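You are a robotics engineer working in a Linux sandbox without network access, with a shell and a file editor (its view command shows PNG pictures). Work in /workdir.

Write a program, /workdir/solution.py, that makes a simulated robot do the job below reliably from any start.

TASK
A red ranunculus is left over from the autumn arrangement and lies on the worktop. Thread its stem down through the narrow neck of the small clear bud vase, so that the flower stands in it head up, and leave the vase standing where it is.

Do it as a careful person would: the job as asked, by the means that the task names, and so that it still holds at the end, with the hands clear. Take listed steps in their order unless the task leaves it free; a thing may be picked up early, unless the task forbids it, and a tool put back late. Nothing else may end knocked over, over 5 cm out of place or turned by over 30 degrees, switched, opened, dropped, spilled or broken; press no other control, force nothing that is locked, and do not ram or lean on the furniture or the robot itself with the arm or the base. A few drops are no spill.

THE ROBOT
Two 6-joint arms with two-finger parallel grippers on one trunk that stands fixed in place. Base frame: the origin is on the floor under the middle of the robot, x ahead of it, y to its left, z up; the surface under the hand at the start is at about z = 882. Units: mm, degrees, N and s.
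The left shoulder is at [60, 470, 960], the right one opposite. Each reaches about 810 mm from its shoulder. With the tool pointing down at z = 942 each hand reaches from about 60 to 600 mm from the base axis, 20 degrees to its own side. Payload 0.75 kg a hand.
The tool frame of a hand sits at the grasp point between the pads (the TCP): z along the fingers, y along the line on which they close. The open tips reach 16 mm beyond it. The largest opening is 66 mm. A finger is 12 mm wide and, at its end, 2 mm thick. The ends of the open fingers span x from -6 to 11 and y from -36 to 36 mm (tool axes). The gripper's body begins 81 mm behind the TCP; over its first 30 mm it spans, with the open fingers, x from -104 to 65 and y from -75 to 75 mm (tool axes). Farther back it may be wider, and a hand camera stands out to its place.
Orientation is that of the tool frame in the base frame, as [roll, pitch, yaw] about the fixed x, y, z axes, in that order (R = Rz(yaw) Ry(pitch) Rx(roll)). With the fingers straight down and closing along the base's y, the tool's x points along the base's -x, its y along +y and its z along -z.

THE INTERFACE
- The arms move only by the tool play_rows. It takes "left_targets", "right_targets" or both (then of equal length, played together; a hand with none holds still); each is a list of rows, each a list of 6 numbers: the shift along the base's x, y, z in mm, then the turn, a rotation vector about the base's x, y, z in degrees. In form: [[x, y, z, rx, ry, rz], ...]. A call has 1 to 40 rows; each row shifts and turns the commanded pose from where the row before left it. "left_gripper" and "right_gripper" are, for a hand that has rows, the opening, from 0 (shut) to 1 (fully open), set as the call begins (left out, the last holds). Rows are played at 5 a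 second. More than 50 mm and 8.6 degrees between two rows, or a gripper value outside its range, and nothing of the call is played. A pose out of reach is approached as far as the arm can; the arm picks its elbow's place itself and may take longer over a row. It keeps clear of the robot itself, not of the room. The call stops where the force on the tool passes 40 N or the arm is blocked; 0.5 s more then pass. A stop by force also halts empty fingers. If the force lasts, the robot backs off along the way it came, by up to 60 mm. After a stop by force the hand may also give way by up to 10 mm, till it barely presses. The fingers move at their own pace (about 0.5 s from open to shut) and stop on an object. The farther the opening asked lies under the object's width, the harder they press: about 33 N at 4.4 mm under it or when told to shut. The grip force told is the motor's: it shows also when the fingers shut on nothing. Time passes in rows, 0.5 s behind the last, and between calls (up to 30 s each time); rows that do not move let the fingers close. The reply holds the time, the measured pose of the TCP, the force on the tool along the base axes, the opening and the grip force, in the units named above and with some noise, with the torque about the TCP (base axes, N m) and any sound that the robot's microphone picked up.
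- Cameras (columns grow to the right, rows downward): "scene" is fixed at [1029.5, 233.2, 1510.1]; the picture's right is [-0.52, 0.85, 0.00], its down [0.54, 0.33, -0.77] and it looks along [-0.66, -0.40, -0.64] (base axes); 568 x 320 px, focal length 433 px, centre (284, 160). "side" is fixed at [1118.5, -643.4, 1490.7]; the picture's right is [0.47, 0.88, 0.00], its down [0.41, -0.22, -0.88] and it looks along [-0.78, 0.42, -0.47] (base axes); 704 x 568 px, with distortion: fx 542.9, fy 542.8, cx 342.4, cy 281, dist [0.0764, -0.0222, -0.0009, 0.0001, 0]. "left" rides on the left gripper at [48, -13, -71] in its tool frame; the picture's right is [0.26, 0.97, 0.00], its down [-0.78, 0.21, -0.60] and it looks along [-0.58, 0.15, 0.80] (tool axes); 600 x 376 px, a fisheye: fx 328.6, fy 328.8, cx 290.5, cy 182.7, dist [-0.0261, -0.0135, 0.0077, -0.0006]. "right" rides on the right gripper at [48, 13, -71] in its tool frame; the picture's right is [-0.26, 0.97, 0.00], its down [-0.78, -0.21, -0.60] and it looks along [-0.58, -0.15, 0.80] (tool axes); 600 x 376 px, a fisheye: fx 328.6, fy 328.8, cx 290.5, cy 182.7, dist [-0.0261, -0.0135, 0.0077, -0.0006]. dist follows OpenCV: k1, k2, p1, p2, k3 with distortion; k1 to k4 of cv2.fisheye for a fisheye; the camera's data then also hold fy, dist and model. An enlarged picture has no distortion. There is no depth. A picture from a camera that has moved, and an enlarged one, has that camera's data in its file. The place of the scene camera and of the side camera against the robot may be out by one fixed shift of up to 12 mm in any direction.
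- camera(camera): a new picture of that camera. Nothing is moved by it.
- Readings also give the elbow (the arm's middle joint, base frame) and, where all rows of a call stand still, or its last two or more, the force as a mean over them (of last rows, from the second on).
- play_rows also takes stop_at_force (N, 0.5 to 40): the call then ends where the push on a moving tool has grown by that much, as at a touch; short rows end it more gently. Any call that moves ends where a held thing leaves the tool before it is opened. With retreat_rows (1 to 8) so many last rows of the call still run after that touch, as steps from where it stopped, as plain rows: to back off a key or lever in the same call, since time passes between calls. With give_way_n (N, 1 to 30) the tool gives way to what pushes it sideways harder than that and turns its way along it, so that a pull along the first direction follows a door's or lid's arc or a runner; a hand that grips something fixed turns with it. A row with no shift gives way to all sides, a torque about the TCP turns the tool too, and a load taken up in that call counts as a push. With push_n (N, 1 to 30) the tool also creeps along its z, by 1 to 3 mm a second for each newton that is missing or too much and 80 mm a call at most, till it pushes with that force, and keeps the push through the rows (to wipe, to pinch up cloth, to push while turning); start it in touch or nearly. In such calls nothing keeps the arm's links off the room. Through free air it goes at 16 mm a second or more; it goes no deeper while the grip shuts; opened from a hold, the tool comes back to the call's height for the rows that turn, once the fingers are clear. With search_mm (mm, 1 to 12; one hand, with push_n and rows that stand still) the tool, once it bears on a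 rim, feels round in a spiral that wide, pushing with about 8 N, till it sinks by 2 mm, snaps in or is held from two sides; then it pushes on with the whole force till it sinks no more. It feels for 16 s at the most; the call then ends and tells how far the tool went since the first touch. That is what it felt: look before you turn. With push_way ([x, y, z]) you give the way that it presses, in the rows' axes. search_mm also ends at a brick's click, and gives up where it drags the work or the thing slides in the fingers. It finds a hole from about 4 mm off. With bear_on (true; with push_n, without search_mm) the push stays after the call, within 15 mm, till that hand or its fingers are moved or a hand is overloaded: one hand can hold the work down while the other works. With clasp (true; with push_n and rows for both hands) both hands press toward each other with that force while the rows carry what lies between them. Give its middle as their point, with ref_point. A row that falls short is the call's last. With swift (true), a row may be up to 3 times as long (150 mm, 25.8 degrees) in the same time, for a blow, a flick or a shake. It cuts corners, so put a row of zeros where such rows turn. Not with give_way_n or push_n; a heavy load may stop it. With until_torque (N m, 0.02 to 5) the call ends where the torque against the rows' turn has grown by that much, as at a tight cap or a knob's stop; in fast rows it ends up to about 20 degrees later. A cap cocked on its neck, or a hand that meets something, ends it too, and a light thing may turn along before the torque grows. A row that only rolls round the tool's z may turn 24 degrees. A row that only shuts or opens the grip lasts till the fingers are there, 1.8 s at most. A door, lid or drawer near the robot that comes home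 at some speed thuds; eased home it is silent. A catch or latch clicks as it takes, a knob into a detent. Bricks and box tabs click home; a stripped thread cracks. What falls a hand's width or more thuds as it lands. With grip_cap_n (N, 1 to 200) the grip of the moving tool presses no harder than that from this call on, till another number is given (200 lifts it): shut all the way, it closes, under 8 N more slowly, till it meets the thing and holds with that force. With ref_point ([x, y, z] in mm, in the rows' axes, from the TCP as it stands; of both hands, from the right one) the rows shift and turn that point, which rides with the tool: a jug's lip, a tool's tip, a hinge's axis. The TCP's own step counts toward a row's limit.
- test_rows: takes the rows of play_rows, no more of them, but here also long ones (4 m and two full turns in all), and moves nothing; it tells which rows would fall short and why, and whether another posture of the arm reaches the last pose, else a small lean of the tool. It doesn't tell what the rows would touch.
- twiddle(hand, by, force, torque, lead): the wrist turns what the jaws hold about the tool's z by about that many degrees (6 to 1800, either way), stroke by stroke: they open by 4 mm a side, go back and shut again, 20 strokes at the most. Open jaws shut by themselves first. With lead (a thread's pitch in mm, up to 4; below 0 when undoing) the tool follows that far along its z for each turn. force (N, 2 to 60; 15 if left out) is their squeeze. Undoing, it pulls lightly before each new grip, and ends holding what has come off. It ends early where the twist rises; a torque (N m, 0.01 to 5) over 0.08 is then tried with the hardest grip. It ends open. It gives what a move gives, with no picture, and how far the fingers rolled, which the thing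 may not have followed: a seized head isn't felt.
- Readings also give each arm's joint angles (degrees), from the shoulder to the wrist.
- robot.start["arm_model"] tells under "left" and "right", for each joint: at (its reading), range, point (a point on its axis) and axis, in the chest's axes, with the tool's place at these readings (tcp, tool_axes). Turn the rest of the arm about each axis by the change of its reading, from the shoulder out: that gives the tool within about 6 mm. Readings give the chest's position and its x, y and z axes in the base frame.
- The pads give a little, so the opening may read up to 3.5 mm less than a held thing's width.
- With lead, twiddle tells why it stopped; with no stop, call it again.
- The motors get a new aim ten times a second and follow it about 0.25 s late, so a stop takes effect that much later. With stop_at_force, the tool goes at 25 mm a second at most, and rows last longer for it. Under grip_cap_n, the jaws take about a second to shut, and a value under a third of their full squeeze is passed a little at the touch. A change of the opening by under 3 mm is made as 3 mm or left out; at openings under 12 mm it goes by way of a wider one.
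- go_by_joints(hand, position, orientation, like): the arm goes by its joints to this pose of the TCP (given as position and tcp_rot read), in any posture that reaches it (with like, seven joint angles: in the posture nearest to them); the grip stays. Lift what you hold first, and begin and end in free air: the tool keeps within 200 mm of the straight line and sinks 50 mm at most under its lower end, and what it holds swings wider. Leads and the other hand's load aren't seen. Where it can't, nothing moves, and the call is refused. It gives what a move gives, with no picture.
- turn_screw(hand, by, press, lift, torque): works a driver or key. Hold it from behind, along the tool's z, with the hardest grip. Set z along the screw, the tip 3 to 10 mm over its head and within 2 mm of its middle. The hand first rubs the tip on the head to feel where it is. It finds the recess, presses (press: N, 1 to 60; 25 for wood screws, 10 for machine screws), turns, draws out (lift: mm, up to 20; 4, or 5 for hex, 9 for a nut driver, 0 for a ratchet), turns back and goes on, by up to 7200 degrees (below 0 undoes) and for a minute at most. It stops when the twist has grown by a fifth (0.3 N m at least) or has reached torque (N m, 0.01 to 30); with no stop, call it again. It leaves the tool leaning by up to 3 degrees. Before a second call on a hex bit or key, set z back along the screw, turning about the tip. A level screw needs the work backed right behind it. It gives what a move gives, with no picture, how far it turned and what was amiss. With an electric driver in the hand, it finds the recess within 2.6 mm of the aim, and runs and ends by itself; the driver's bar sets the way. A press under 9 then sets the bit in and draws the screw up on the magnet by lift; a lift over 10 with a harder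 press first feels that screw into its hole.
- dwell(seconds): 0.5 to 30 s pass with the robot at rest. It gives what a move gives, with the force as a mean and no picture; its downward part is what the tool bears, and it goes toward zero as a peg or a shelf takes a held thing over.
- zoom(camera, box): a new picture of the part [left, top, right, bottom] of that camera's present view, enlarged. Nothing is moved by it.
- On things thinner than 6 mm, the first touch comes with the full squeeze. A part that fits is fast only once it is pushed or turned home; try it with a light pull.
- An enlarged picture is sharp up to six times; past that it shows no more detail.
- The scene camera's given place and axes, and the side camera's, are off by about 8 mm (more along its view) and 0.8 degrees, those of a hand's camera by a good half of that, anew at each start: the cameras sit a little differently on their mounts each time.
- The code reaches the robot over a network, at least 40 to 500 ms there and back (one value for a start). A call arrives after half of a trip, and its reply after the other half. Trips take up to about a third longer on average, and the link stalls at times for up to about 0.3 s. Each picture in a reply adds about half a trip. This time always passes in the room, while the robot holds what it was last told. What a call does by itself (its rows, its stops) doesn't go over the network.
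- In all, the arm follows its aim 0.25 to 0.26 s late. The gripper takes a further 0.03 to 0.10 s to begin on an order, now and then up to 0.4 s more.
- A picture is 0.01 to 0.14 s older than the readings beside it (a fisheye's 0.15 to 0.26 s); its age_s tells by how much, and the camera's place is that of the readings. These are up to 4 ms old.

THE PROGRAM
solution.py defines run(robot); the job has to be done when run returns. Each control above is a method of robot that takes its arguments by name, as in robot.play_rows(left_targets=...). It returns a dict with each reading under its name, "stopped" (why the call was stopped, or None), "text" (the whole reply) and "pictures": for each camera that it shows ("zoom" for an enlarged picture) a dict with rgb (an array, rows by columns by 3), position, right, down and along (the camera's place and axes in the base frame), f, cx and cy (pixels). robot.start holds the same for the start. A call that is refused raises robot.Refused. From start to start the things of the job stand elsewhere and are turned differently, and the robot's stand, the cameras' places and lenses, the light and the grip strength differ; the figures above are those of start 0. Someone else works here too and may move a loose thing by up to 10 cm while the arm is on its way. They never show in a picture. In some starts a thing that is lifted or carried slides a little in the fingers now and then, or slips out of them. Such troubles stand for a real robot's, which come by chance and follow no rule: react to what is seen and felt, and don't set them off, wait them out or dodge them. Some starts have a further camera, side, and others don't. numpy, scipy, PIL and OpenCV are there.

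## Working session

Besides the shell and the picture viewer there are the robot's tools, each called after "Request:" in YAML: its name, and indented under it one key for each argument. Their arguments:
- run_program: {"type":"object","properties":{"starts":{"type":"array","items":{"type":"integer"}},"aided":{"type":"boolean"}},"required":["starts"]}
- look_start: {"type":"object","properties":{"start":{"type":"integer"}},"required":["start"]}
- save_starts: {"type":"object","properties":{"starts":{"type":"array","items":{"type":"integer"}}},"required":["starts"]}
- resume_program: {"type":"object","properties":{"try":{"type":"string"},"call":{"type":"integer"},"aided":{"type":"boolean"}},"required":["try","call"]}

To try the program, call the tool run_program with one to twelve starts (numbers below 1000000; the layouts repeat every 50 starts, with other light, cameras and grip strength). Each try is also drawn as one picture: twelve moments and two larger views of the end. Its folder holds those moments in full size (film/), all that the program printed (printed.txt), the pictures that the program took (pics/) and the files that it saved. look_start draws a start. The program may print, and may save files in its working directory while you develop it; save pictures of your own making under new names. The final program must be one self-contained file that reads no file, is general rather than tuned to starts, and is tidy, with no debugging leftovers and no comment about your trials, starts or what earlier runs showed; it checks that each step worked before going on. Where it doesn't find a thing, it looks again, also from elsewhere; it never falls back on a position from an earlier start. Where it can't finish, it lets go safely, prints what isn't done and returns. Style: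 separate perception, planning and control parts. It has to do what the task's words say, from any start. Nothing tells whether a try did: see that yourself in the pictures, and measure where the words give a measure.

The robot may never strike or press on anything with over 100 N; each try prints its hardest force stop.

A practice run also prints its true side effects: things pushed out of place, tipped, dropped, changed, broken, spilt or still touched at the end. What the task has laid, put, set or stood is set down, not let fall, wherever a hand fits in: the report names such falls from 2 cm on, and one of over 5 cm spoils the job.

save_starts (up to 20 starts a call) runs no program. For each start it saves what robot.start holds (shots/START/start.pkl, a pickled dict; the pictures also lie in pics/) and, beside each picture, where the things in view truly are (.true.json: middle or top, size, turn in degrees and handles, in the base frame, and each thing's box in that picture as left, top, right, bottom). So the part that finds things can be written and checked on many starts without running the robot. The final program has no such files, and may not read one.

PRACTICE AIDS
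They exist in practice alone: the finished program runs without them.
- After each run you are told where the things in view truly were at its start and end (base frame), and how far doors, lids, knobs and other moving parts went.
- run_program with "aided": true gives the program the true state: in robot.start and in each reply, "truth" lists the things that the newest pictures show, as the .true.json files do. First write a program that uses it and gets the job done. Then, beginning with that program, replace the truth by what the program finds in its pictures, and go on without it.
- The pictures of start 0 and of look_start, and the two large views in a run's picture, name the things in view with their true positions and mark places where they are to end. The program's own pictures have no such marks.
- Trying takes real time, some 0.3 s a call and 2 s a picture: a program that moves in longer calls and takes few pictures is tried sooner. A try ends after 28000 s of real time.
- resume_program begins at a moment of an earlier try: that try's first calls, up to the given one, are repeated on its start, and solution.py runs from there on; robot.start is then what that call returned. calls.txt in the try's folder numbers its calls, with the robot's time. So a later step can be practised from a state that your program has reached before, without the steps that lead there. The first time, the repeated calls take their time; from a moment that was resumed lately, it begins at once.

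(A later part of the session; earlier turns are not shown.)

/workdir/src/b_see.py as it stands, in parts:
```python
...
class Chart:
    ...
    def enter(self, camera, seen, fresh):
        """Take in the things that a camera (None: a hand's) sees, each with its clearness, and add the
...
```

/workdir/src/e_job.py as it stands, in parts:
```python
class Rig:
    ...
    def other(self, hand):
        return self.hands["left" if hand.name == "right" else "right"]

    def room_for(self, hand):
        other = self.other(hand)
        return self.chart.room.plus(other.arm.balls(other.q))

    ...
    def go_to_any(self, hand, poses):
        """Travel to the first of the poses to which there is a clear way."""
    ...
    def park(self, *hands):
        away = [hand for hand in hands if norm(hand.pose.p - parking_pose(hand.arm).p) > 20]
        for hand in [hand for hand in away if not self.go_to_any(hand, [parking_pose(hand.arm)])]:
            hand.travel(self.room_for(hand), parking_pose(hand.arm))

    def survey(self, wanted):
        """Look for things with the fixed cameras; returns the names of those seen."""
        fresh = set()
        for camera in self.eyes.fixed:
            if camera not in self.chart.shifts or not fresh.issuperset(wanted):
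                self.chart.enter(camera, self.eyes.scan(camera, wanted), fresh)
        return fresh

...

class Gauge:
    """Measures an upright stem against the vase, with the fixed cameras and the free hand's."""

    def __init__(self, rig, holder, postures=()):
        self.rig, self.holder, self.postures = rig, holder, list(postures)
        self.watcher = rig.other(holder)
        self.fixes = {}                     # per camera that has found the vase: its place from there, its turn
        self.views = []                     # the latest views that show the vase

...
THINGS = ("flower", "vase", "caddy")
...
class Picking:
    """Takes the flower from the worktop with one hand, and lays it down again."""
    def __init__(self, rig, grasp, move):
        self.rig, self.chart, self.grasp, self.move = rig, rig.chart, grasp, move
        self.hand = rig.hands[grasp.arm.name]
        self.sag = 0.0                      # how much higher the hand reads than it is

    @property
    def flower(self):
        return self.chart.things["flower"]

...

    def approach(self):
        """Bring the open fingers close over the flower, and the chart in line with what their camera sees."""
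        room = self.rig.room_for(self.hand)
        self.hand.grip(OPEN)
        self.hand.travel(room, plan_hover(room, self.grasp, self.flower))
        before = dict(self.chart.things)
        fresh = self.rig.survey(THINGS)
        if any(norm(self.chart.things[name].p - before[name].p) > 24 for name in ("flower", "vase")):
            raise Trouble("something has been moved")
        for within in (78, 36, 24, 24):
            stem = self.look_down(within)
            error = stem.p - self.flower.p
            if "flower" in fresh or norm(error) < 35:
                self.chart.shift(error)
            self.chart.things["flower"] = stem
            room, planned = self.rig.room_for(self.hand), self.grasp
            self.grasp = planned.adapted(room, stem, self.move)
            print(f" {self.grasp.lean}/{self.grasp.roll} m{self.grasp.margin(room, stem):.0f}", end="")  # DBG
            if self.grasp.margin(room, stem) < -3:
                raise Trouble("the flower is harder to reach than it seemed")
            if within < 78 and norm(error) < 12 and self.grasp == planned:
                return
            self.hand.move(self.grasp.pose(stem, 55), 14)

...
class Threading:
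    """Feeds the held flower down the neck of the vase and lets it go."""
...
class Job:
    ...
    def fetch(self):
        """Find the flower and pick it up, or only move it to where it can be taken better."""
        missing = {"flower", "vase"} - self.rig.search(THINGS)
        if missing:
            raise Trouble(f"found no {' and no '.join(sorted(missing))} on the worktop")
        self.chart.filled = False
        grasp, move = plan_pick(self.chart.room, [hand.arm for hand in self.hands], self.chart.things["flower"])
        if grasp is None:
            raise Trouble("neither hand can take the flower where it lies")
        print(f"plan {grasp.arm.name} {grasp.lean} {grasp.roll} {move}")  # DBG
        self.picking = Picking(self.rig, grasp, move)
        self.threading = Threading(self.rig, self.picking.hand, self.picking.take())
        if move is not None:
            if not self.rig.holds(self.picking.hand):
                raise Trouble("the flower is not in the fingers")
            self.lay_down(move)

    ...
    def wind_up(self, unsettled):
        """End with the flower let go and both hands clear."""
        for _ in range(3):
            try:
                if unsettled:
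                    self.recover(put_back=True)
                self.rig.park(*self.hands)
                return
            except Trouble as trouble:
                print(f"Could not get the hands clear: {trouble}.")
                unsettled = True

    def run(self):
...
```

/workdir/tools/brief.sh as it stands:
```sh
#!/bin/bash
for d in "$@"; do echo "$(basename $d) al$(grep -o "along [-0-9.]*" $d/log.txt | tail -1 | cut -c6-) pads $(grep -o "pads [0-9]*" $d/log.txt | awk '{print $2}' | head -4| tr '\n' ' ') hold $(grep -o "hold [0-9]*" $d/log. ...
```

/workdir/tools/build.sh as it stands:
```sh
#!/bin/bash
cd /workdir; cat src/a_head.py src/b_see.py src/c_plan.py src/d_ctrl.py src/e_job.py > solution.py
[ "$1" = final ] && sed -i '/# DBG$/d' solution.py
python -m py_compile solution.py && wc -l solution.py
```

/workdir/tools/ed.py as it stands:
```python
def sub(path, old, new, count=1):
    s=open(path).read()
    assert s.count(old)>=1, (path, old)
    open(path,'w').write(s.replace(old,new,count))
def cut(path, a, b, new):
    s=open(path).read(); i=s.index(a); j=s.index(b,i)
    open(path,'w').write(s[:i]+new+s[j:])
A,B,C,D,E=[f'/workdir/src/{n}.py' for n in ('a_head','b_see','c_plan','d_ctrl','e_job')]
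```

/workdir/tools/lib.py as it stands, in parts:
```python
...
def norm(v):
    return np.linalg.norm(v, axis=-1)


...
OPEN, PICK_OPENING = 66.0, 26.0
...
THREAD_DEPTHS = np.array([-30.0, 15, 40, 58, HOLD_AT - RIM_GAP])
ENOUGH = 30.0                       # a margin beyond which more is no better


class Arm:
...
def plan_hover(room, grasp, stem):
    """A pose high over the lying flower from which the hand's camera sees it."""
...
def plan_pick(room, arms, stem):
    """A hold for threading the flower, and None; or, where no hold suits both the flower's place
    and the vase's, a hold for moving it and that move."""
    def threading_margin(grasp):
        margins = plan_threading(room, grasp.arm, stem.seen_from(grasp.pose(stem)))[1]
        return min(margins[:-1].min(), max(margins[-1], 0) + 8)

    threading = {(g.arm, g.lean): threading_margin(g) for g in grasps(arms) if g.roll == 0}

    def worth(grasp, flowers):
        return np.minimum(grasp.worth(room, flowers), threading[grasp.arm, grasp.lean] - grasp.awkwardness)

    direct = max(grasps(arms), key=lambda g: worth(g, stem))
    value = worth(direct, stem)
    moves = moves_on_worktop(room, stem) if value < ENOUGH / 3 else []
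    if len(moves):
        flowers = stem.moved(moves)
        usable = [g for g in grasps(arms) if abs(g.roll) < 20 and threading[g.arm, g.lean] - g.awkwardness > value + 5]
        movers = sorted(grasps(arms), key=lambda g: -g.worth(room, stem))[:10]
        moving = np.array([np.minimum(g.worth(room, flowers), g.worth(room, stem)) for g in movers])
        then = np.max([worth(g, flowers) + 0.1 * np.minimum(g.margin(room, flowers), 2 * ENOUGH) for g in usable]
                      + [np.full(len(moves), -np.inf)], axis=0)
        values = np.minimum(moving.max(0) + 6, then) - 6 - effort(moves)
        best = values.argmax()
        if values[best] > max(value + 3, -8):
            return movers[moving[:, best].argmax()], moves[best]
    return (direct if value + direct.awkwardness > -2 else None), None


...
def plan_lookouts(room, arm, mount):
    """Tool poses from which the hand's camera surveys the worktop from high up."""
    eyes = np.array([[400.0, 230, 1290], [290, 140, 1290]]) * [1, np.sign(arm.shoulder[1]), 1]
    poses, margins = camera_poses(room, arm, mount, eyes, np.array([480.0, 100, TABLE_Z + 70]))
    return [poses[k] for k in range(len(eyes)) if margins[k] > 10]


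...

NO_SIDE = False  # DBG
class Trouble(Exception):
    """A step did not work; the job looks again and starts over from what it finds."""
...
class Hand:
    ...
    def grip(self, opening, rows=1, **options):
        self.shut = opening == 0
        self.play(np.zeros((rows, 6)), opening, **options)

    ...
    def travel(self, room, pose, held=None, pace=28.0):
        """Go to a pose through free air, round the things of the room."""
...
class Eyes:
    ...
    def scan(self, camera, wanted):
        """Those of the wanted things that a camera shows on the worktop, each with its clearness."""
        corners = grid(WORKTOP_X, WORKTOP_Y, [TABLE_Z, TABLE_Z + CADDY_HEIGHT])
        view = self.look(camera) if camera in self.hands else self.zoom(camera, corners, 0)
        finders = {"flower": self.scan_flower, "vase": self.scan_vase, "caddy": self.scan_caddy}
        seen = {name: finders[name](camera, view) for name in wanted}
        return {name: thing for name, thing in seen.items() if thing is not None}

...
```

```bash
cd /workdir && python3 - <<'EOF'
import sys; sys.path.insert(0,'tools')
from ed import *
sub(C,'if values[best] > max(value + 3, -8):','if values[best] > max(value + 3, -8 - DOUBT):')
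sub(C,'if value + direct.awkwardness > -2 else None','if value + direct.awkwardness > -DOUBT else None')
sub(C,'''ENOUGH = 30.0                       # a margin beyond which more is no better
''','''ENOUGH = 30.0                       # a margin beyond which more is no better
DOUBT = 12.0                        # a shortfall that may vanish once a hand's own camera has looked
''')
sub(D,'NO_SIDE = False','NO_SIDE = True')
EOF
tools/build.sh; for d in runs/03*; do ls $d/pics/000_side.png >/dev/null 2>&1 || echo "$d no side"; done; python3 tools/t14.py drop 160
```

```text
1883 solution.py
  3 L 3 f[701. 167.] h-72 v[626.  68.] c[530. 250.] NONE
 13 L13 f[607. -28.] h-68 v[496.  56.] c[480. 250.] NONE
 14 L14 f[564.  26.] h-107 v[507.  71.] c[530. 250.] NONE
 18 L18 f[670. 146.] h-128 v[512. 125.] c[480. 300.] NONE
 20 L20 f[727.  25.] h161 v[527.  66.] c[480. 250.] NONE
 22 L22 f[561.  56.] h-160 v[483.  85.] c[480. 250.] NONE
 25 L25 f[704. 176.] h-77 v[609. 179.] c[530. 350.] NONE
 29 L29 f[749.  98.] h-173 v[573.  63.] c[480. 250.] NONE
 34 L34 f[751.  71.] h87 v[559. 117.] c[480. 300.] NONE
 43 L 3 f[700. -46.] h100 v[626.  68.] c[530. 250.] NONE
 53 L13 f[670.  18.] h119 v[496.  56.] c[480. 250.] NONE
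 56 L16 f[729. -77.] h126 v[573. 116.] c[530. 300.] NONE
 58 L18 f[619. 116.] h33 v[512. 125.] c[480. 300.] NONE
 61 L21 f[583. 184.] h-113 v[470. 171.] c[480. 350.] NONE
 65 L25 f[763. 174.] h135 v[609. 179.] c[530. 350.] NONE
 66 L26 f[518.  41.] h26 v[429. 125.] c[480. 300.] NONE
 74 L34 f[697.  75.] h-117 v[559. 117.] c[480. 300.] NONE
 75 L35 f[619. 103.] h5 v[499. 154.] c[480. 350.] NONE
 76 L36 f[611.  49.] h-114 v[511. 194.] c[480. 350.] NONE
 80 L 0 f[609. -81.] h56 v[601. 129.] c[530. 300.] NONE
 85 L 5 f[605. 133.] h167 v[438. 122.] c[480. 300.] NONE
 86 L 6 f[382. 250.] h138 v[353. 168.] c[480. 350.] NONE
 87 L 7 f[449. 167.] h-166 v[481. 106.] c[480. 300.] NONE
 93 L13 f[683.  42.] h165 v[496.  56.] c[480. 250.] NONE
 96 L16 f[603. -42.] h-163 v[573. 116.] c[530. 300.] NONE
 98 L18 f[640.  30.] h26 v[512. 125.] c[480. 300.] NONE
106 L26 f[569. 173.] h54 v[429. 125.] c[480. 300.] NONE
110 L30 f[602.  69.] h-104 v[459.  79.] c[480. 250.] NONE
113 L33 f[645.  55.] h52 v[593.  67.] c[530. 250.] NONE
114 L34 f[599.  28.] h156 v[559. 117.] c[480. 300.] NONE
119 L39 f[680. 132.] h-65 v[534. 126.] c[480. 300.] NONE
123 L 3 f[578. -47.] h-26 v[626.  68.] c[530. 250.] NONE
127 L 7 f[568.  89.] h108 v[481. 106.] c[480. 300.] NONE
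133 L13 f[649. -11.] h130 v[496.  56.] c[480. 250.] NONE
134 L14 f[680.  70.] h-164 v[507.  71.] c[530. 250.] NONE
136 L16 f[589.  10.] h-20 v[573. 116.] c[530. 300.] NONE
138 L18 f[645.  50.] h-126 v[512. 125.] c[480. 300.] NONE
147 L27 f[709. 151.] h-132 v[497. 133.] c[480. 300.] NONE
149 L29 f[636.  63.] h80 v[573.  63.] c[480. 250.] NONE
150 L30 f[627. 131.] h-78 v[459.  79.] c[480. 250.] NONE
151 L31 f[600. 112.] h170 v[449. 177.] c[480. 350.] NONE
153 L33 f[687. -28.] h40 v[593.  67.] c[530. 250.] NONE
155 L35 f[604.  33.] h117 v[499. 154.] c[480. 350.] NONE
drop ok 117 of 160 moves [154   6]
```

Request:
run_program:
  starts: [3,66,7007,8009,9011,10014,11017,12019,13020,14021]

```text
start 3: the program ran to its end; ended at 405 s after 199 calls; force stops 0; side effects: none; picture: runs/032_start3/film.png
truly, at the start (base frame, mm): ranunculus middle [510.0, -81.0, 893.0], turned 115.0 degrees; bud vase top [626.0, 68.0, 892.0], turned 168.0 degrees; food waste caddy handle middle [436.0, 250.0, 1033.0], turned to -94.0 degrees (shut -94.0, open 94.0); food waste caddy lid middle [531.0, 250.0, 1075.0], turned to -0.0 degrees (shut 0.0, open 108.0); food waste caddy middle [530.0, 250.0, 974.0], turned 90.0 degrees; bud vase middle [626.0, 68.0, 955.0], turned 168.0 degrees
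truly, at the end (base frame, mm): ranunculus middle [619.0, 66.0, 998.0], turned -67.0 degrees; bud vase top [626.0, 68.0, 892.0], turned 168.0 degrees; food waste caddy handle middle [436.0, 250.0, 1033.0], turned to -94.0 degrees (shut -94.0, open 94.0); food waste caddy lid middle [531.0, 250.0, 1075.0], turned to -0.0 degrees (shut 0.0, open 108.0); food waste caddy middle [530.0, 250.0, 974.0], turned 90.0 degrees
truly, parts that move: food waste caddy handle turns from -94 (shut) to 94 (open) degrees: -94 at the start, -94 to -94 on the way, -94 at the end; food waste caddy lid turns from 0 (shut) to 108 (open) degrees: -0 at the start, -0 to -0 on the way, -0 at the end; leaf mist bottle trigger turns from 0 (shut) to 20 (open) degrees: -0 at the start, -0 to -0 on the way, -0 at the end
['plan right 0 -15 None', 'Starting over: the vase cannot be reached with this hold.', 'plan right 0 -15 [-25.         100.          -0.52359878]', 'plan left 18 0 None', 'The flower stands in the vase.']

start 66: the program ran to its end; ended at 220 s after 114 calls; force stops 0; side effects: none; picture: runs/032_start66/film.png
truly, at the start (base frame, mm): ranunculus middle [510.0, -31.0, 893.0], turned 115.0 degrees; bud vase top [573.0, 116.0, 892.0], turned 93.0 degrees; food waste caddy handle middle [436.0, 300.0, 1033.0], turned to -94.0 degrees (shut -94.0, open 94.0); food waste caddy lid middle [531.0, 300.0, 1075.0], turned to -0.0 degrees (shut 0.0, open 108.0); food waste caddy middle [530.0, 300.0, 974.0], turned 90.0 degrees; bud vase middle [573.0, 116.0, 955.0], turned 93.0 degrees
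truly, at the end (base frame, mm): ranunculus middle [510.0, -31.0, 893.0], turned 115.0 degrees; bud vase top [573.0, 116.0, 892.0], turned 93.0 degrees; food waste caddy handle middle [436.0, 300.0, 1033.0], turned to -94.0 degrees (shut -94.0, open 94.0); food waste caddy lid middle [531.0, 300.0, 1075.0], turned to -0.0 degrees (shut 0.0, open 108.0); food waste caddy middle [530.0, 300.0, 974.0], turned 90.0 degrees
truly, parts that move: food waste caddy handle turns from -94 (shut) to 94 (open) degrees: -94 at the start, -94 to -94 on the way, -94 at the end; food waste caddy lid turns from 0 (shut) to 108 (open) degrees: -0 at the start, -0 to -0 on the way, -0 at the end
['plan right 0 -15 [-25.          75.          -0.52359878]', 'Starting over: something has been moved.', 'plan right 0 -15 None', 'Starting over: something has been moved.', 'plan right 0 -15 None', 'Starting over: something has been moved.', 'plan right 0 -15 None', 'Starting over: something has been moved.', 'plan right 0 -15 None', 'Starting over: something has been moved.', 'Not done: the flower does not show standing in the vase.']

start 7007: the program ran to its end; ended at 130 s after 66 calls; force stops 0; side effects: none; picture: runs/032_start7007/film.png
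truly, at the start (base frame, mm): ranunculus middle [460.0, -31.0, 893.0], turned 115.0 degrees; bud vase top [481.0, 106.0, 892.0], turned -172.0 degrees; food waste caddy handle middle [386.0, 300.0, 1033.0], turned to -94.0 degrees (shut -94.0, open 94.0); food waste caddy lid middle [481.0, 300.0, 1075.0], turned to -0.0 degrees (shut 0.0, open 108.0); food waste caddy middle [480.0, 300.0, 974.0], turned 90.0 degrees; bud vase middle [481.0, 106.0, 955.0], turned -172.0 degrees
truly, at the end (base frame, mm): ranunculus middle [486.0, 102.0, 998.0], turned 51.0 degrees; bud vase top [481.0, 106.0, 892.0], turned -172.0 degrees; food waste caddy handle middle [386.0, 300.0, 1033.0], turned to -94.0 degrees (shut -94.0, open 94.0); food waste caddy lid middle [481.0, 300.0, 1075.0], turned to -0.0 degrees (shut 0.0, open 108.0); food waste caddy middle [480.0, 300.0, 974.0], turned 90.0 degrees
truly, parts that move: food waste caddy handle turns from -94 (shut) to 94 (open) degrees: -94 at the start, -94 to -94 on the way, -94 at the end; food waste caddy lid turns from 0 (shut) to 108 (open) degrees: -0 at the start, -0 to -0 on the way, -0 at the end; leaf mist bottle trigger turns from 0 (shut) to 20 (open) degrees: -0 at the start, -0 to -0 on the way, -0 at the end
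['plan right 0 -15 None', 'The flower stands in the vase.']

start 8009: the program ran to its end; ended at 132 s after 76 calls; force stops 0; side effects: none; picture: runs/032_start8009/film.png
truly, at the start (base frame, mm): ranunculus middle [460.0, 19.0, 893.0], turned 115.0 degrees; bud vase top [354.0, 182.0, 892.0], turned 73.0 degrees; food waste caddy lid middle [481.0, 350.0, 1075.0], turned to -0.0 degrees (shut 0.0, open 108.0); food waste caddy handle middle [386.0, 350.0, 1033.0], turned to -94.0 degrees (shut -94.0, open 94.0); food waste caddy middle [480.0, 350.0, 974.0], turned 90.0 degrees; bud vase middle [354.0, 182.0, 955.0], turned 73.0 degrees
truly, at the end (base frame, mm): ranunculus middle [347.0, 181.0, 998.0], turned -75.0 degrees; bud vase top [354.0, 182.0, 892.0], turned 73.0 degrees; food waste caddy handle middle [386.0, 350.0, 1033.0], turned to -94.0 degrees (shut -94.0, open 94.0); food waste caddy lid middle [481.0, 350.0, 1075.0], turned to -0.0 degrees (shut 0.0, open 108.0); food waste caddy middle [480.0, 350.0, 974.0], turned 90.0 degrees; bud vase middle [354.0, 182.0, 955.0], turned 73.0 degrees
truly, parts that move: food waste caddy lid turns from 0 (shut) to 108 (open) degrees: -0 at the start, -0 to -0 on the way, -0 at the end; food waste caddy handle turns from -94 (shut) to 94 (open) degrees: -94 at the start, -94 to -94 on the way, -94 at the end; leaf mist bottle trigger turns from 0 (shut) to 20 (open) degrees: -0 at the start, -0 to -0 on the way, -0 at the end
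['plan left 18 0 None', 'The flower stands in the vase.']

start 9011: the program ran to its end; ended at 128 s after 76 calls; force stops 0; side effects: none; picture: runs/032_start9011/film.png
truly, at the start (base frame, mm): ranunculus middle [510.0, 19.0, 893.0], turned 115.0 degrees; bud vase top [495.0, 166.0, 892.0], turned -16.0 degrees; food waste caddy handle middle [436.0, 350.0, 1033.0], turned to -94.0 degrees (shut -94.0, open 94.0); food waste caddy lid middle [531.0, 350.0, 1075.0], turned to -0.0 degrees (shut 0.0, open 108.0); bud vase middle [495.0, 166.0, 955.0], turned -16.0 degrees; food waste caddy middle [530.0, 350.0, 974.0], turned 90.0 degrees
truly, at the end (base frame, mm): ranunculus middle [499.0, 160.0, 999.0], turned 32.0 degrees; bud vase top [495.0, 166.0, 892.0], turned -16.0 degrees; food waste caddy handle middle [436.0, 350.0, 1033.0], turned to -94.0 degrees (shut -94.0, open 94.0); food waste caddy lid middle [531.0, 350.0, 1075.0], turned to -0.0 degrees (shut 0.0, open 108.0); food waste caddy middle [530.0, 350.0, 974.0], turned 90.0 degrees
truly, parts that move: food waste caddy handle turns from -94 (shut) to 94 (open) degrees: -94 at the start, -94 to -94 on the way, -94 at the end; food waste caddy lid turns from 0 (shut) to 108 (open) degrees: -0 at the start, -0 to -0 on the way, -0 at the end; leaf mist bottle trigger turns from 0 (shut) to 20 (open) degrees: -0 at the start, -0 to -0 on the way, -0 at the end
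['plan left 25 0 None', 'The flower stands in the vase.']

start 10014: the program ran to its end; ended at 192 s after 90 calls; force stops 0; side effects: none; picture: runs/032_start10014/film.png
truly, at the start (base frame, mm): ranunculus middle [510.0, -81.0, 893.0], turned 115.0 degrees; bud vase top [507.0, 71.0, 892.0], turned -40.0 degrees; food waste caddy handle middle [436.0, 250.0, 1033.0], turned to -94.0 degrees (shut -94.0, open 94.0); food waste caddy lid middle [531.0, 250.0, 1075.0], turned to -0.0 degrees (shut 0.0, open 108.0); bud vase middle [507.0, 71.0, 955.0], turned -40.0 degrees; food waste caddy middle [530.0, 250.0, 974.0], turned 90.0 degrees
truly, at the end (base frame, mm): ranunculus middle [506.0, 64.0, 998.0], turned -3.0 degrees; bud vase top [507.0, 71.0, 892.0], turned -40.0 degrees; food waste caddy handle middle [436.0, 250.0, 1033.0], turned to -94.0 degrees (shut -94.0, open 94.0); food waste caddy lid middle [531.0, 250.0, 1075.0], turned to -0.0 degrees (shut 0.0, open 108.0); food waste caddy middle [530.0, 250.0, 974.0], turned 90.0 degrees
truly, parts that move: food waste caddy handle turns from -94 (shut) to 94 (open) degrees: -94 at the start, -94 to -94 on the way, -94 at the end; food waste caddy lid turns from 0 (shut) to 108 (open) degrees: -0 at the start, -0 to -0 on the way, -0 at the end; leaf mist bottle trigger turns from 0 (shut) to 20 (open) degrees: -0 at the start, -0 to -0 on the way, -0 at the end
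['plan right 0 -15 None', 'The flower stands in the vase.']

start 11017: the program ran to its end; ended at 153 s after 76 calls; force stops 0; side effects: none; picture: runs/032_start11017/film.png
truly, at the start (base frame, mm): ranunculus middle [460.0, 19.0, 893.0], turned 115.0 degrees; bud vase top [376.0, 157.0, 892.0], turned 90.0 degrees; food waste caddy handle middle [386.0, 350.0, 1033.0], turned to -94.0 degrees (shut -94.0, open 94.0); food waste caddy lid middle [481.0, 350.0, 1075.0], turned to -0.0 degrees (shut 0.0, open 108.0); bud vase middle [376.0, 157.0, 955.0], turned 90.0 degrees; food waste caddy middle [480.0, 350.0, 974.0], turned 90.0 degrees
truly, at the end (base frame, mm): ranunculus middle [381.0, 151.0, 999.0], turned 42.0 degrees; bud vase top [376.0, 157.0, 892.0], turned 90.0 degrees; food waste caddy handle middle [386.0, 350.0, 1033.0], turned to -94.0 degrees (shut -94.0, open 94.0); food waste caddy lid middle [481.0, 350.0, 1075.0], turned to -0.0 degrees (shut 0.0, open 108.0); food waste caddy middle [480.0, 350.0, 974.0], turned 90.0 degrees
truly, parts that move: food waste caddy handle turns from -94 (shut) to 94 (open) degrees: -94 at the start, -94 to -94 on the way, -94 at the end; food waste caddy lid turns from 0 (shut) to 108 (open) degrees: -0 at the start, -0 to -0 on the way, -0 at the end
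['plan left 18 0 None', 'The flower stands in the vase.']

start 12019: the program ran to its end; ended at 119 s after 78 calls; force stops 0; side effects: none; picture: runs/032_start12019/film.png
truly, at the start (base frame, mm): ranunculus middle [460.0, -31.0, 893.0], turned 115.0 degrees; bud vase top [419.0, 117.0, 892.0], turned 143.0 degrees; food waste caddy handle middle [386.0, 300.0, 1033.0], turned to -94.0 degrees (shut -94.0, open 94.0); food waste caddy lid middle [481.0, 300.0, 1075.0], turned to -0.0 degrees (shut 0.0, open 108.0); food waste caddy middle [480.0, 300.0, 974.0], turned 90.0 degrees; bud vase middle [419.0, 117.0, 955.0], turned 143.0 degrees; woody acacia branch middle [764.0, -725.0, 890.0], turned -5.0 degrees
truly, at the end (base frame, mm): ranunculus middle [422.0, 111.0, 998.0], turned 35.0 degrees; bud vase top [419.0, 117.0, 892.0], turned 143.0 degrees; food waste caddy handle middle [386.0, 300.0, 1033.0], turned to -94.0 degrees (shut -94.0, open 94.0); food waste caddy lid middle [481.0, 300.0, 1075.0], turned to -0.0 degrees (shut 0.0, open 108.0); food waste caddy middle [480.0, 300.0, 974.0], turned 90.0 degrees
truly, parts that move: food waste caddy handle turns from -94 (shut) to 94 (open) degrees: -94 at the start, -94 to -94 on the way, -94 at the end; food waste caddy lid turns from 0 (shut) to 108 (open) degrees: -0 at the start, -0 to -0 on the way, -0 at the end; leaf mist bottle trigger turns from 0 (shut) to 20 (open) degrees: -0 at the start, -0 to -0 on the way, -0 at the end
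['plan right 0 -15 None', 'The flower stands in the vase.']

start 13020: the program ran to its end; ended at 124 s after 84 calls; force stops 0; side effects: none; picture: runs/032_start13020/film.png
truly, at the start (base frame, mm): ranunculus middle [460.0, -81.0, 893.0], turned 115.0 degrees; bud vase top [527.0, 66.0, 892.0], turned 104.0 degrees; food waste caddy handle middle [386.0, 250.0, 1033.0], turned to -94.0 degrees (shut -94.0, open 94.0); food waste caddy lid middle [481.0, 250.0, 1075.0], turned to -0.0 degrees (shut 0.0, open 108.0); food waste caddy middle [480.0, 250.0, 974.0], turned 90.0 degrees; bud vase middle [527.0, 66.0, 955.0], turned 104.0 degrees
truly, at the end (base frame, mm): ranunculus middle [535.0, 63.0, 999.0], turned 66.0 degrees; bud vase top [527.0, 66.0, 892.0], turned 104.0 degrees; food waste caddy handle middle [386.0, 250.0, 1033.0], turned to -94.0 degrees (shut -94.0, open 94.0); food waste caddy lid middle [481.0, 250.0, 1075.0], turned to -0.0 degrees (shut 0.0, open 108.0); food waste caddy middle [480.0, 250.0, 974.0], turned 90.0 degrees
truly, parts that move: food waste caddy handle turns from -94 (shut) to 94 (open) degrees: -94 at the start, -94 to -94 on the way, -94 at the end; food waste caddy lid turns from 0 (shut) to 108 (open) degrees: -0 at the start, -0 to -0 on the way, -0 at the end; leaf mist bottle trigger turns from 0 (shut) to 20 (open) degrees: -0 at the start, -0 to -0 on the way, -0 at the end
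['plan right 0 0 None', 'The flower stands in the vase.']

start 14021: the program ran to its end; ended at 128 s after 63 calls; force stops 0; side effects: none; picture: runs/032_start14021/film.png
truly, at the start (base frame, mm): ranunculus middle [460.0, 19.0, 893.0], turned 115.0 degrees; food waste caddy handle middle [386.0, 350.0, 1033.0], turned to -94.0 degrees (shut -94.0, open 94.0); food waste caddy lid middle [481.0, 350.0, 1075.0], turned to -0.0 degrees (shut 0.0, open 108.0); food waste caddy middle [480.0, 350.0, 974.0], turned 90.0 degrees; bud vase middle [470.0, 171.0, 955.0], turned 16.0 degrees
truly, at the end (base frame, mm): ranunculus middle [466.0, 165.0, 998.0], turned -42.0 degrees; bud vase top [470.0, 171.0, 892.0], turned 16.0 degrees; food waste caddy handle middle [386.0, 350.0, 1033.0], turned to -94.0 degrees (shut -94.0, open 94.0); food waste caddy lid middle [481.0, 350.0, 1075.0], turned to -0.0 degrees (shut 0.0, open 108.0); food waste caddy middle [480.0, 350.0, 974.0], turned 90.0 degrees
truly, parts that move: food waste caddy handle turns from -94 (shut) to 94 (open) degrees: -94 at the start, -94 to -94 on the way, -94 at the end; food waste caddy lid turns from 0 (shut) to 108 (open) degrees: -0 at the start, -0 to -0 on the way, -0 at the end; leaf mist bottle trigger turns from 0 (shut) to 20 (open) degrees: -0 at the start, -0 to -0 on the way, -0 at the end
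['plan left 18 0 None', 'The flower stands in the vase.']
```

```bash
cd /workdir && cat runs/032_start66/log.txt | cut -c1-220 | head -30; echo; cat runs/032_start3/log.txt | cut -c1-220 | head -40; echo; cat runs/032_start10014/log.txt | cut -c1-220 | head -20; tools/brief.sh runs/032_*
```

```text
 V?0.30>0.28/0.07 V?0.27>0.23/0.28 V?0.26>0.21/0.32 C0.55[532 317]
 right F0.87 V?0.28>0.18/0.08 V?0.27>0.26/0.12 V?0.26>0.25/0.27 C0.23[ 508 -190]
 right F0.50 V?0.32>0.21/-0.00 V?0.27>0.28/0.59 V?0.26>0.25/0.31 C0.23[ 408 -256]
 left F0.93 V?0.51>0.85/0.96 V0.85[569 118] C0.44[538 292]
plan right 0 -15 [-25.          75.          -0.52359878]
 scene F0.78 V?0.31>0.22/0.16 V?0.29>0.20/0.37 V?0.28>0.21/0.16 C0.31[530 321]
Starting over: something has been moved.
 V?0.29>0.28/0.10 V?0.28>0.25/0.15 V?0.27>0.12/0.27 C0.55[532 318]
 right F0.53 V?0.33>0.84/0.91 V0.84[547  86] C0.22[ 510 -192]
plan right 0 -15 None
 scene F0.76 V?0.31>0.22/0.29 V?0.30>0.23/0.08 V?0.30>0.20/0.38 C0.32[530 321]
Starting over: something has been moved.
 V?0.30>0.29/0.09 V?0.29>0.22/0.30 V?0.26>0.40/0.66 C0.55[532 317]
 right F0.88 V?0.28>0.83/0.91 V0.83[547  86] C0.21[ 512 -207]
plan right 0 -15 None
 scene F0.78 V?0.30>0.22/0.15 V?0.29>0.20/0.37 V?0.27>0.23/0.08 C0.32[528 314]
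Starting over: something has been moved.
 V?0.31>0.29/0.12 V?0.28>0.23/0.31 V?0.26>0.25/0.03 C0.55[532 317]
 right F0.57 V?0.32>0.83/0.91 V0.83[547  86] C0.22[ 510 -192]
plan right 0 -15 None
 scene F0.77 V?0.33>0.26/0.36 V?0.29>0.20/0.36 V?0.28>0.25/0.30 C0.33[528 314]
Starting over: something has been moved.
 V?0.29>0.29/0.08 V?0.28>0.22/0.31 V?0.26>0.22/0.37 C0.54[534 318]
 right F0.54 V?0.32>0.83/0.91 V0.83[546  86] C0.22[ 508 -190]
plan right 0 -15 None
 scene F0.77 V?0.30>0.22/0.14 V?0.30>0.21/0.36 V?0.28>0.22/0.08 C0.31[531 320]
Starting over: something has been moved.
Not done: the flower does not show standing in the vase.

 scene F0.71 V0.62[628  55] C0.26[509  16]
 right F0.70 V?0.34>0.34/0.21 V?0.31>0.17/0.06 V?0.30>0.17/0.05 C0.28[ 522 -204]
 right F0.78 V?0.27>0.30/0.24 C0.22[419  34]
 left F0.48 V?0.37>0.32/0.22 V?0.32>0.34/0.14 V?0.31>0.63/0.95 V0.63[625  90] C0.41[538 261]
plan right 0 -15 None
 scene F0.72 V0.61[628  55] C0.26[509  16]
  under 0.69 [3.5 1.4] [ 2.4 15.6] 0/-15 m71  under 0.82 [-3.7  7.8] [ 2.5 11.5] 0/-15 m71 feel [11.9  7.6  7.3  0.2 -4.1 -5.3 -5.9] F12  under 0.84 [-0.9  7. ] [ 2.5 11.1] along 3.6 across -0.2 sag -5.8
 pads 97 width 2.8 V0.61[628  55] C0.22[454  16]
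  threading [-22.  -0.   7.  10.  16.] [40. 38. 32. 30. 30.]
Starting over: the vase cannot be reached with this hold.
 pads 113 width 2.8 feel [13.   5.3 -0.3 -2.7 -3.4 -3.6] F3 scene F0.82 V0.61[628  55] C0.25[454  16]
 right F0.78 V?0.32>0.29/0.19 V?0.31>0.17/0.05 V?0.31>0.17/0.05 C0.22[ 514 -221]
 right F0.78 V?0.25>0.27/0.12 C0.22[420  10]
 left F0.47 V?0.37>0.32/0.21 V?0.34>0.38/0.25 V?0.28>0.34/0.30 C0.39[538 258]
plan right 0 -15 [-25.         100.          -0.52359878]
 scene F0.81 V0.61[628  55] C0.25[454  16]
  under 0.58 [  1.7 -16.8] [ 2.6 11.1] 0/-15 m71  under 0.82 [-2.2  9.8] [2.6 8.9] 0/-15 m71 feel [15.7 10.7  7.7  2.1 -2.6 -3.3 -6.3 -6.1 -6.3] F10  under 0.72 [0.5 7.5] [2.6 7.7] along 2.8 across 4.1 sag -6.4
 pads 85 width 2.8 feel [12.3  5.2  2.4 -1.3 -2.  -2.2] F14 scene F0.95 V0.61[628  55] C0.33[512  16]
 right F0.87 V?0.38>0.88/0.88 V0.88[653  40] C0.25[ 518 -191]
 right F0.52 V?0.29>0.80/0.87 V0.80[695  73] C0.22[419  31]
 left F0.77 V?0.37>0.32/0.23 V?0.35>0.38/0.25 V?0.33>0.63/0.95 V0.63[625  91] C0.40[538 261]
plan left 18 0 None
 scene F0.84 V0.60[628  55] C0.30[550  16]
  under 0.61 [-4.1 22.9] [2.1 3.7] 25/0 m29  under 0.60 [-2.6  1.3] [2.1 1.9] 25/0 m30 feel [15.9 12.   7.9  6.4 -0.6 -0.7 -0.8] F9  under 0.52 [-0.9 -1.3] [2.1 3. ] along 2.0 across -2.0 sag -0.8
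 pads 162 width 2.8 V0.61[628  55] C0.24[590  12]
  threading [ 22.  18.  19.   1. -16.] [-18.  -2.   0.   0.   0.]
 pads 158 width 2.8 V?0.32>0.27/0.32 V?0.30>0.19/0.23 V?0.29>0.21/0.15 C0.17[372  36]
  scene 0.27 0.46  right 0.72 0.77 79  right 0.76 0.77 82 miss 0.3 spread 0.51 | shift [ -4. -14.] depth -19 off 9.2 hold 99
  threading [13. 11. 17.  7. -9.] [-2.  2.  5.  5.  5.]
  scene 0.50 0.85 86  right 0.71 0.81 26 miss 0.2 spread 0.40 | shift [-2. -3.] depth -9 off 1.7 hold 100
  threading [ 11.  14.  16.   6. -10.] [-2.  5.  5.  5.  5.]
  scene 0.58 0.83 89  right 0.37 0.23  right 0.69 0.61 73 miss 0.2 spread 0.60 | shift [0. 1.] depth 10 off 2.0 hold 100
  scene 0.57 0.80 77  right 0.75 0.67 81 miss 0.2 spread 0.60 | shift [ 1. -4.] depth 39 off 2.2 hold 100
  scene 0.54 0.76 77  right 0.76 0.68 84 miss 0.1 spread 0.60 | shift [1. 1.] depth 57 off 1.3 hold 100
 open 50.0 out [-21.  -4.  11.]  scene 0.39 0.59  right 0.77 0.54 strays [0.6 1.3]
  scene 0.66 0.73 127  right 0.78 0.53 116 miss 0.2 spread 0.60 | final end [-22.3   2.4  20.6] off 3.5 head [1, 1]
The flower stands in the vase.

 scene F0.86 V?0.29>0.79/0.89 V0.79[506  70] C0.54[528 247]
plan right 0 -15 None
 scene F0.82 V?0.32>0.32/0.17 V?0.32>0.32/0.15 V?0.32>0.20/0.27 C0.48[525 244]
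  under 0.82 [2.9 1.4] [ 2.4 15.8] 0/-15 m71  under 0.82 [ 1.4 -1.7] [ 2.4 16.9] 0/-15 m71 feel [12.7  8.2  6.1  1.8  1.8  1.6] F16  under 0.78 [ 0.4 -1.2] [ 2.4 16.9] along -0.5 across -2.7 sag 1.7
 pads 229 width 0.1 V?0.28>0.22/0.10 V?0.28>0.26/0.36 V?0.27>0.25/0.26 C0.52[526 247]
  threading [52. 62. 58. 45. 35.] [25. 25. 25. 28. 28.]
 pads 226 width 0.1 V?0.33>0.30/0.43 V?0.31>0.30/0.25 V?0.30>0.72/0.70 V0.72[506  69] C0.17[ 356 -224]
  scene 0.58 0.66 None  left 0.59 0.83 78  left 0.53 0.95 69 miss 0.1 spread 0.51 | shift [-0.  1.] depth -38 off 7.8 hold 93
  threading [62. 63. 53. 44. 40.] [25. 25. 28. 30. 30.]
  scene 0.44 0.24 None  left 0.51 0.85 76  left 0.69 0.75 70 miss 0.1 spread 0.75 | shift [1. 0.] depth -6 off 2.7 hold 91
  threading [53. 56. 53. 48. 44.] [28. 28. 30. 32. 32.]
  scene 0.40 0.12 None  left 0.70 0.57 77  left 0.50 0.83 79 miss 0.1 spread 0.76 | shift [ 0. -0.] depth 21 off 1.9 hold 91
  scene 0.37 0.50 None  left 0.51 0.84 55 miss 0.1 spread 0.00 | shift [ 1. -1.] depth 40 off 4.5 hold 89
  scene 0.25 0.34  left 0.49 0.82 55 miss 0.1 spread 0.00 | shift [1. 0.] depth 59 off 3.9 hold 90
 open 66.0 out [-16. -11.  -0.]  scene 0.33 0.63  left 0.51 0.84 strays [inf 3.1]
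  scene 0.72 0.63 129  left 0.49 0.83 76  left 0.63 0.27  left 0.70 0.37 124 miss 0.5 spread 0.74 | final end [-12.3 -20.9  23.1] off 6.5 head [1, 1, 1]
The flower stands in the vase.
032_start10014 al -0.5 pads 229 226  hold 93 91 91 89 90  off 7.8 2.7 1.9 4.5 3.9  strays [inf 3.1]  final end [-12.3 -20.9 23.1] off 6.5 head [1, 1, 1]
032_start11017 al 2.7 pads 195 187  hold 98 98 98 98 98  off 7.7 1.1 1.5 0.8 2.3  strays [0.6 0.4]  final end [ 7.7 -24. 25.3] off 4.8 head [1, 1]
032_start12019 al -0.5 pads 168 184  hold 103 98 99 99 99 99  off 12.2 3.2 1.7 1.3 2.2 1.7  strays [0.5 0.6]  final end [ 2.5 -19.9 25. ] off 4.4 head [1, 1]
032_start13020 al -0.2 pads 227 230  hold 90 89 89 89 89 89  off 16.2 4.0 0.2 0.7 3.9 2.0  strays [0.6 0.3]  final end [ 22.6 -25.6 3.3] off 7.2 head [1, 1]
032_start14021 al 0.3 pads 93 99  hold 127 118 118 118 118 118  off 30.3 5.4 1.5 2.5 2.1 0.9  strays [0.4 1.4]  final end [-26.2 -13.2 -1.8] off 5.2 head [1, 1]
032_start3 al 2.0 pads 97 113 85 162  hold 99 100 100 100 100  off 9.2 1.7 2.0 2.2 1.3  strays [0.6 1.3]  final end [-22.3 2.4 20.6] off 3.5 head [1, 1]
032_start66 al pads  hold  off   
032_start7007 al 0.6 pads 150 132  hold 105 105 105 105 105  off 7.3 1.1 1.8 1.0 1.4  strays [1.3 0.1]  final end [ 11.4 -14.8 23.7] off 5.7 head [1, 1]
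032_start8009 al 3.2 pads 173 158  hold 105 104 102 101 101 101  off 27.6 1.4 0.1 1.5 1.4 1.6  strays [1.4 5.2] strays [1.4 3.3]  final end [-21. 3.2 22.5] off 3.6 head [1, 1]
032_start9011 al 2.0 pads 278 273  hold 78 78 79 79 79 79  off 6.8 3.4 1.8 1.6 1.0 3.7  strays [0.8 0.6]  final end [ 0.2 -21.8 22.9] off 6.0 head [1, 1]
```

View /workdir/runs/032_start66/film.png

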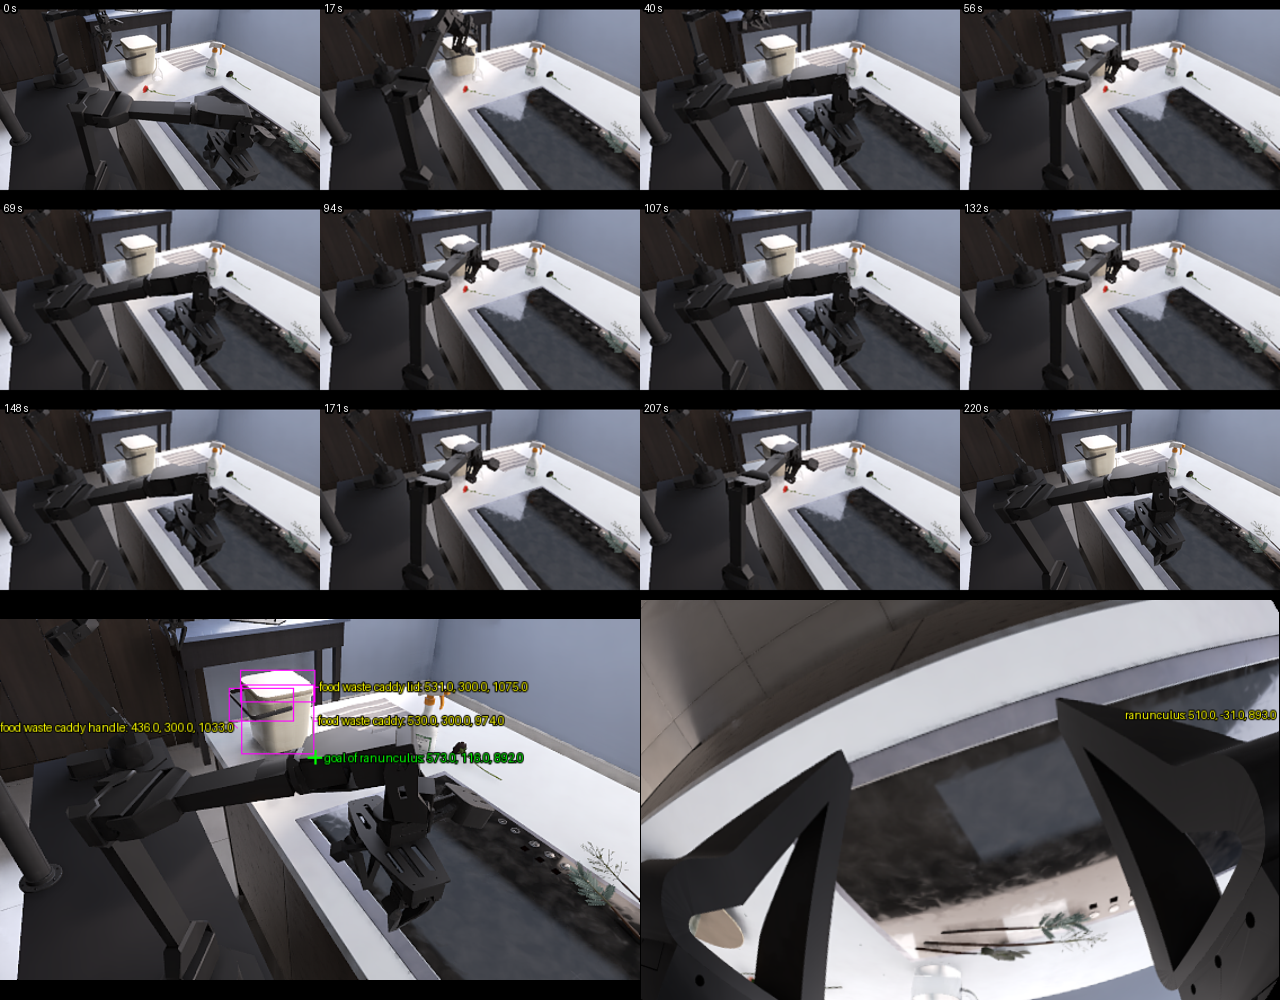

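```bash
cd /workdir && cp -r src src_v3 && python3 - <<'EOF'
import sys; sys.path.insert(0,'tools')
from ed import *
cut(E,'    def approach(self):','        for within in (78, 36, 24, 24):','''    def hover(self):
        """Take the hand high over the flower. Returns whether flower and vase are still where they were."""
        room = self.rig.room_for(self.hand)
        self.hand.grip(OPEN)
        self.hand.travel(room, plan_hover(room, self.grasp, self.flower))
        before = dict(self.chart.things)
        self.confirmed = "flower" in self.rig.survey(THINGS)
        return all(norm(self.chart.things[name].p - before[name].p) < 24 for name in ("flower", "vase"))

    def approach(self):
        """Bring the open fingers close over the flower, and the chart in line with what their camera sees."""
''')
sub(E,'if "flower" in fresh or norm(error) < 35:','if self.confirmed or norm(error) < 35:')
sub(E,'''        self.sag = 0.0                      # how much higher the hand reads than it is
''','''        self.sag = 0.0                      # how much higher the hand reads than it is
        self.confirmed = False              # whether a fixed camera has seen the flower since the hand set out
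''')
cut(E,'        grasp, move = plan_pick(self.chart.room','        self.threading = Threading(','''        for _ in range(3):
            grasp, move = plan_pick(self.chart.room, [hand.arm for hand in self.hands], self.chart.things["flower"])
            if grasp is None:
                raise Trouble("neither hand can take the flower where it lies")
            print(f"plan {grasp.arm.name} {grasp.lean} {grasp.roll} {move}")  # DBG
            self.picking = Picking(self.rig, grasp, move)
            self.rig.park(self.rig.other(self.picking.hand))
            if self.picking.hover():
                break
''')
cut(E,'    def survey(self, wanted):','class Gauge:','''    def survey(self, wanted, fresh=()):
        """Look for things with the fixed cameras; returns the names of those seen, with those that are fresh already."""
        fresh = set(fresh)
        for camera in self.eyes.fixed:
            if camera not in self.chart.shifts or not fresh.issuperset(wanted):
                self.chart.enter(camera, self.eyes.scan(camera, wanted), fresh)
        return fresh

    def search(self, wanted):
        """Survey; for what does not show, take each arm out of the way in turn and look from above with its camera."""
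        fresh = self.survey(wanted)
        for hand in self.hands.values():
            if fresh.issuperset(wanted):
                break
            hand.grip(OPEN)
            for pose in plan_lookouts(self.room_for(hand), hand.arm, hand.mount):
                if not fresh.issuperset(wanted) and self.go_to_any(hand, [pose]):
                    fresh = self.survey(wanted, fresh)
                    if not fresh.issuperset(wanted):
                        self.chart.enter(None, self.eyes.scan(hand.name, wanted), fresh)
            self.park(hand)
        self.chart.searched = self.chart.searched or "caddy" in wanted
        return fresh


''')
EOF
sed -n '/^class Chart/,$p' src/b_see.py
```

```text
class Chart:
    """Where flower, vase and caddy are. Each camera sees all of them off by much the same shift
    along the worktop, which the things that it shares with the other cameras tell."""

    def __init__(self):
        self.things = {}
        self.clearness = {}
        self.shifts = {}
        self.searched = False               # until then, tall things may stand anywhere
        self.filled = False                 # whether the flower may be standing in the vase

    @property
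    def room(self):
        floor = TABLE_Z if self.searched and "vase" in self.things else TABLE_Z + CADDY_HEIGHT
        return Room(self.vase, self.things.get("caddy"), floor=floor, filled=self.filled)

    @property
    def vase(self):
        return self.things["vase"].p if "vase" in self.things else None

    def leaves_room(self, caddy):
        """Whether a caddy could stand there, beside the vase and the flower."""
        return all(Room(caddy=caddy).caddy_distance(thing.p + 100 * UP) > 0
                   for name, thing in self.things.items() if name != "caddy")

    def enter(self, camera, seen, fresh):
        """Take in the things that a camera (None: a hand's) sees, each with its clearness, and add the
        names of the clear ones to fresh. What is fresh already yields only to a clearer sight elsewhere."""
        shift = self.shifts.get(camera)
        if shift is None:
            shared = [self.things[name].p - thing.p for name, (thing, clearness) in seen.items()
                      if name in fresh and clearness > CLEAR and norm(self.things[name].p - thing.p) < 120]
            shift = np.mean(shared, axis=0) * [1, 1, 0] if shared else np.zeros(3)
            if camera and (shared or not self.things and seen):
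                self.shifts[camera] = shift
        for name, (thing, clearness) in seen.items():
            thing, known = thing.shifted(shift), self.clearness.get(name, 0.0)
            if name in fresh:
                believed = clearness > known and norm(thing.p - self.things[name].p) > 50
            else:
                believed = clearness > min(0.9 * known, 0.35)
            if believed and (name != "caddy" or self.leaves_room(thing)):
                self.things[name], self.clearness[name] = thing, clearness
                if clearness > CLEAR:
                    fresh.add(name)

    def shift(self, by):
        """Move the whole chart, to make it agree with where a hand has found itself."""
        by = by * [1, 1, 0]
        self.things = {name: thing.shifted(by) for name, thing in self.things.items()}
        self.shifts = {camera: shift + by for camera, shift in self.shifts.items()}
```

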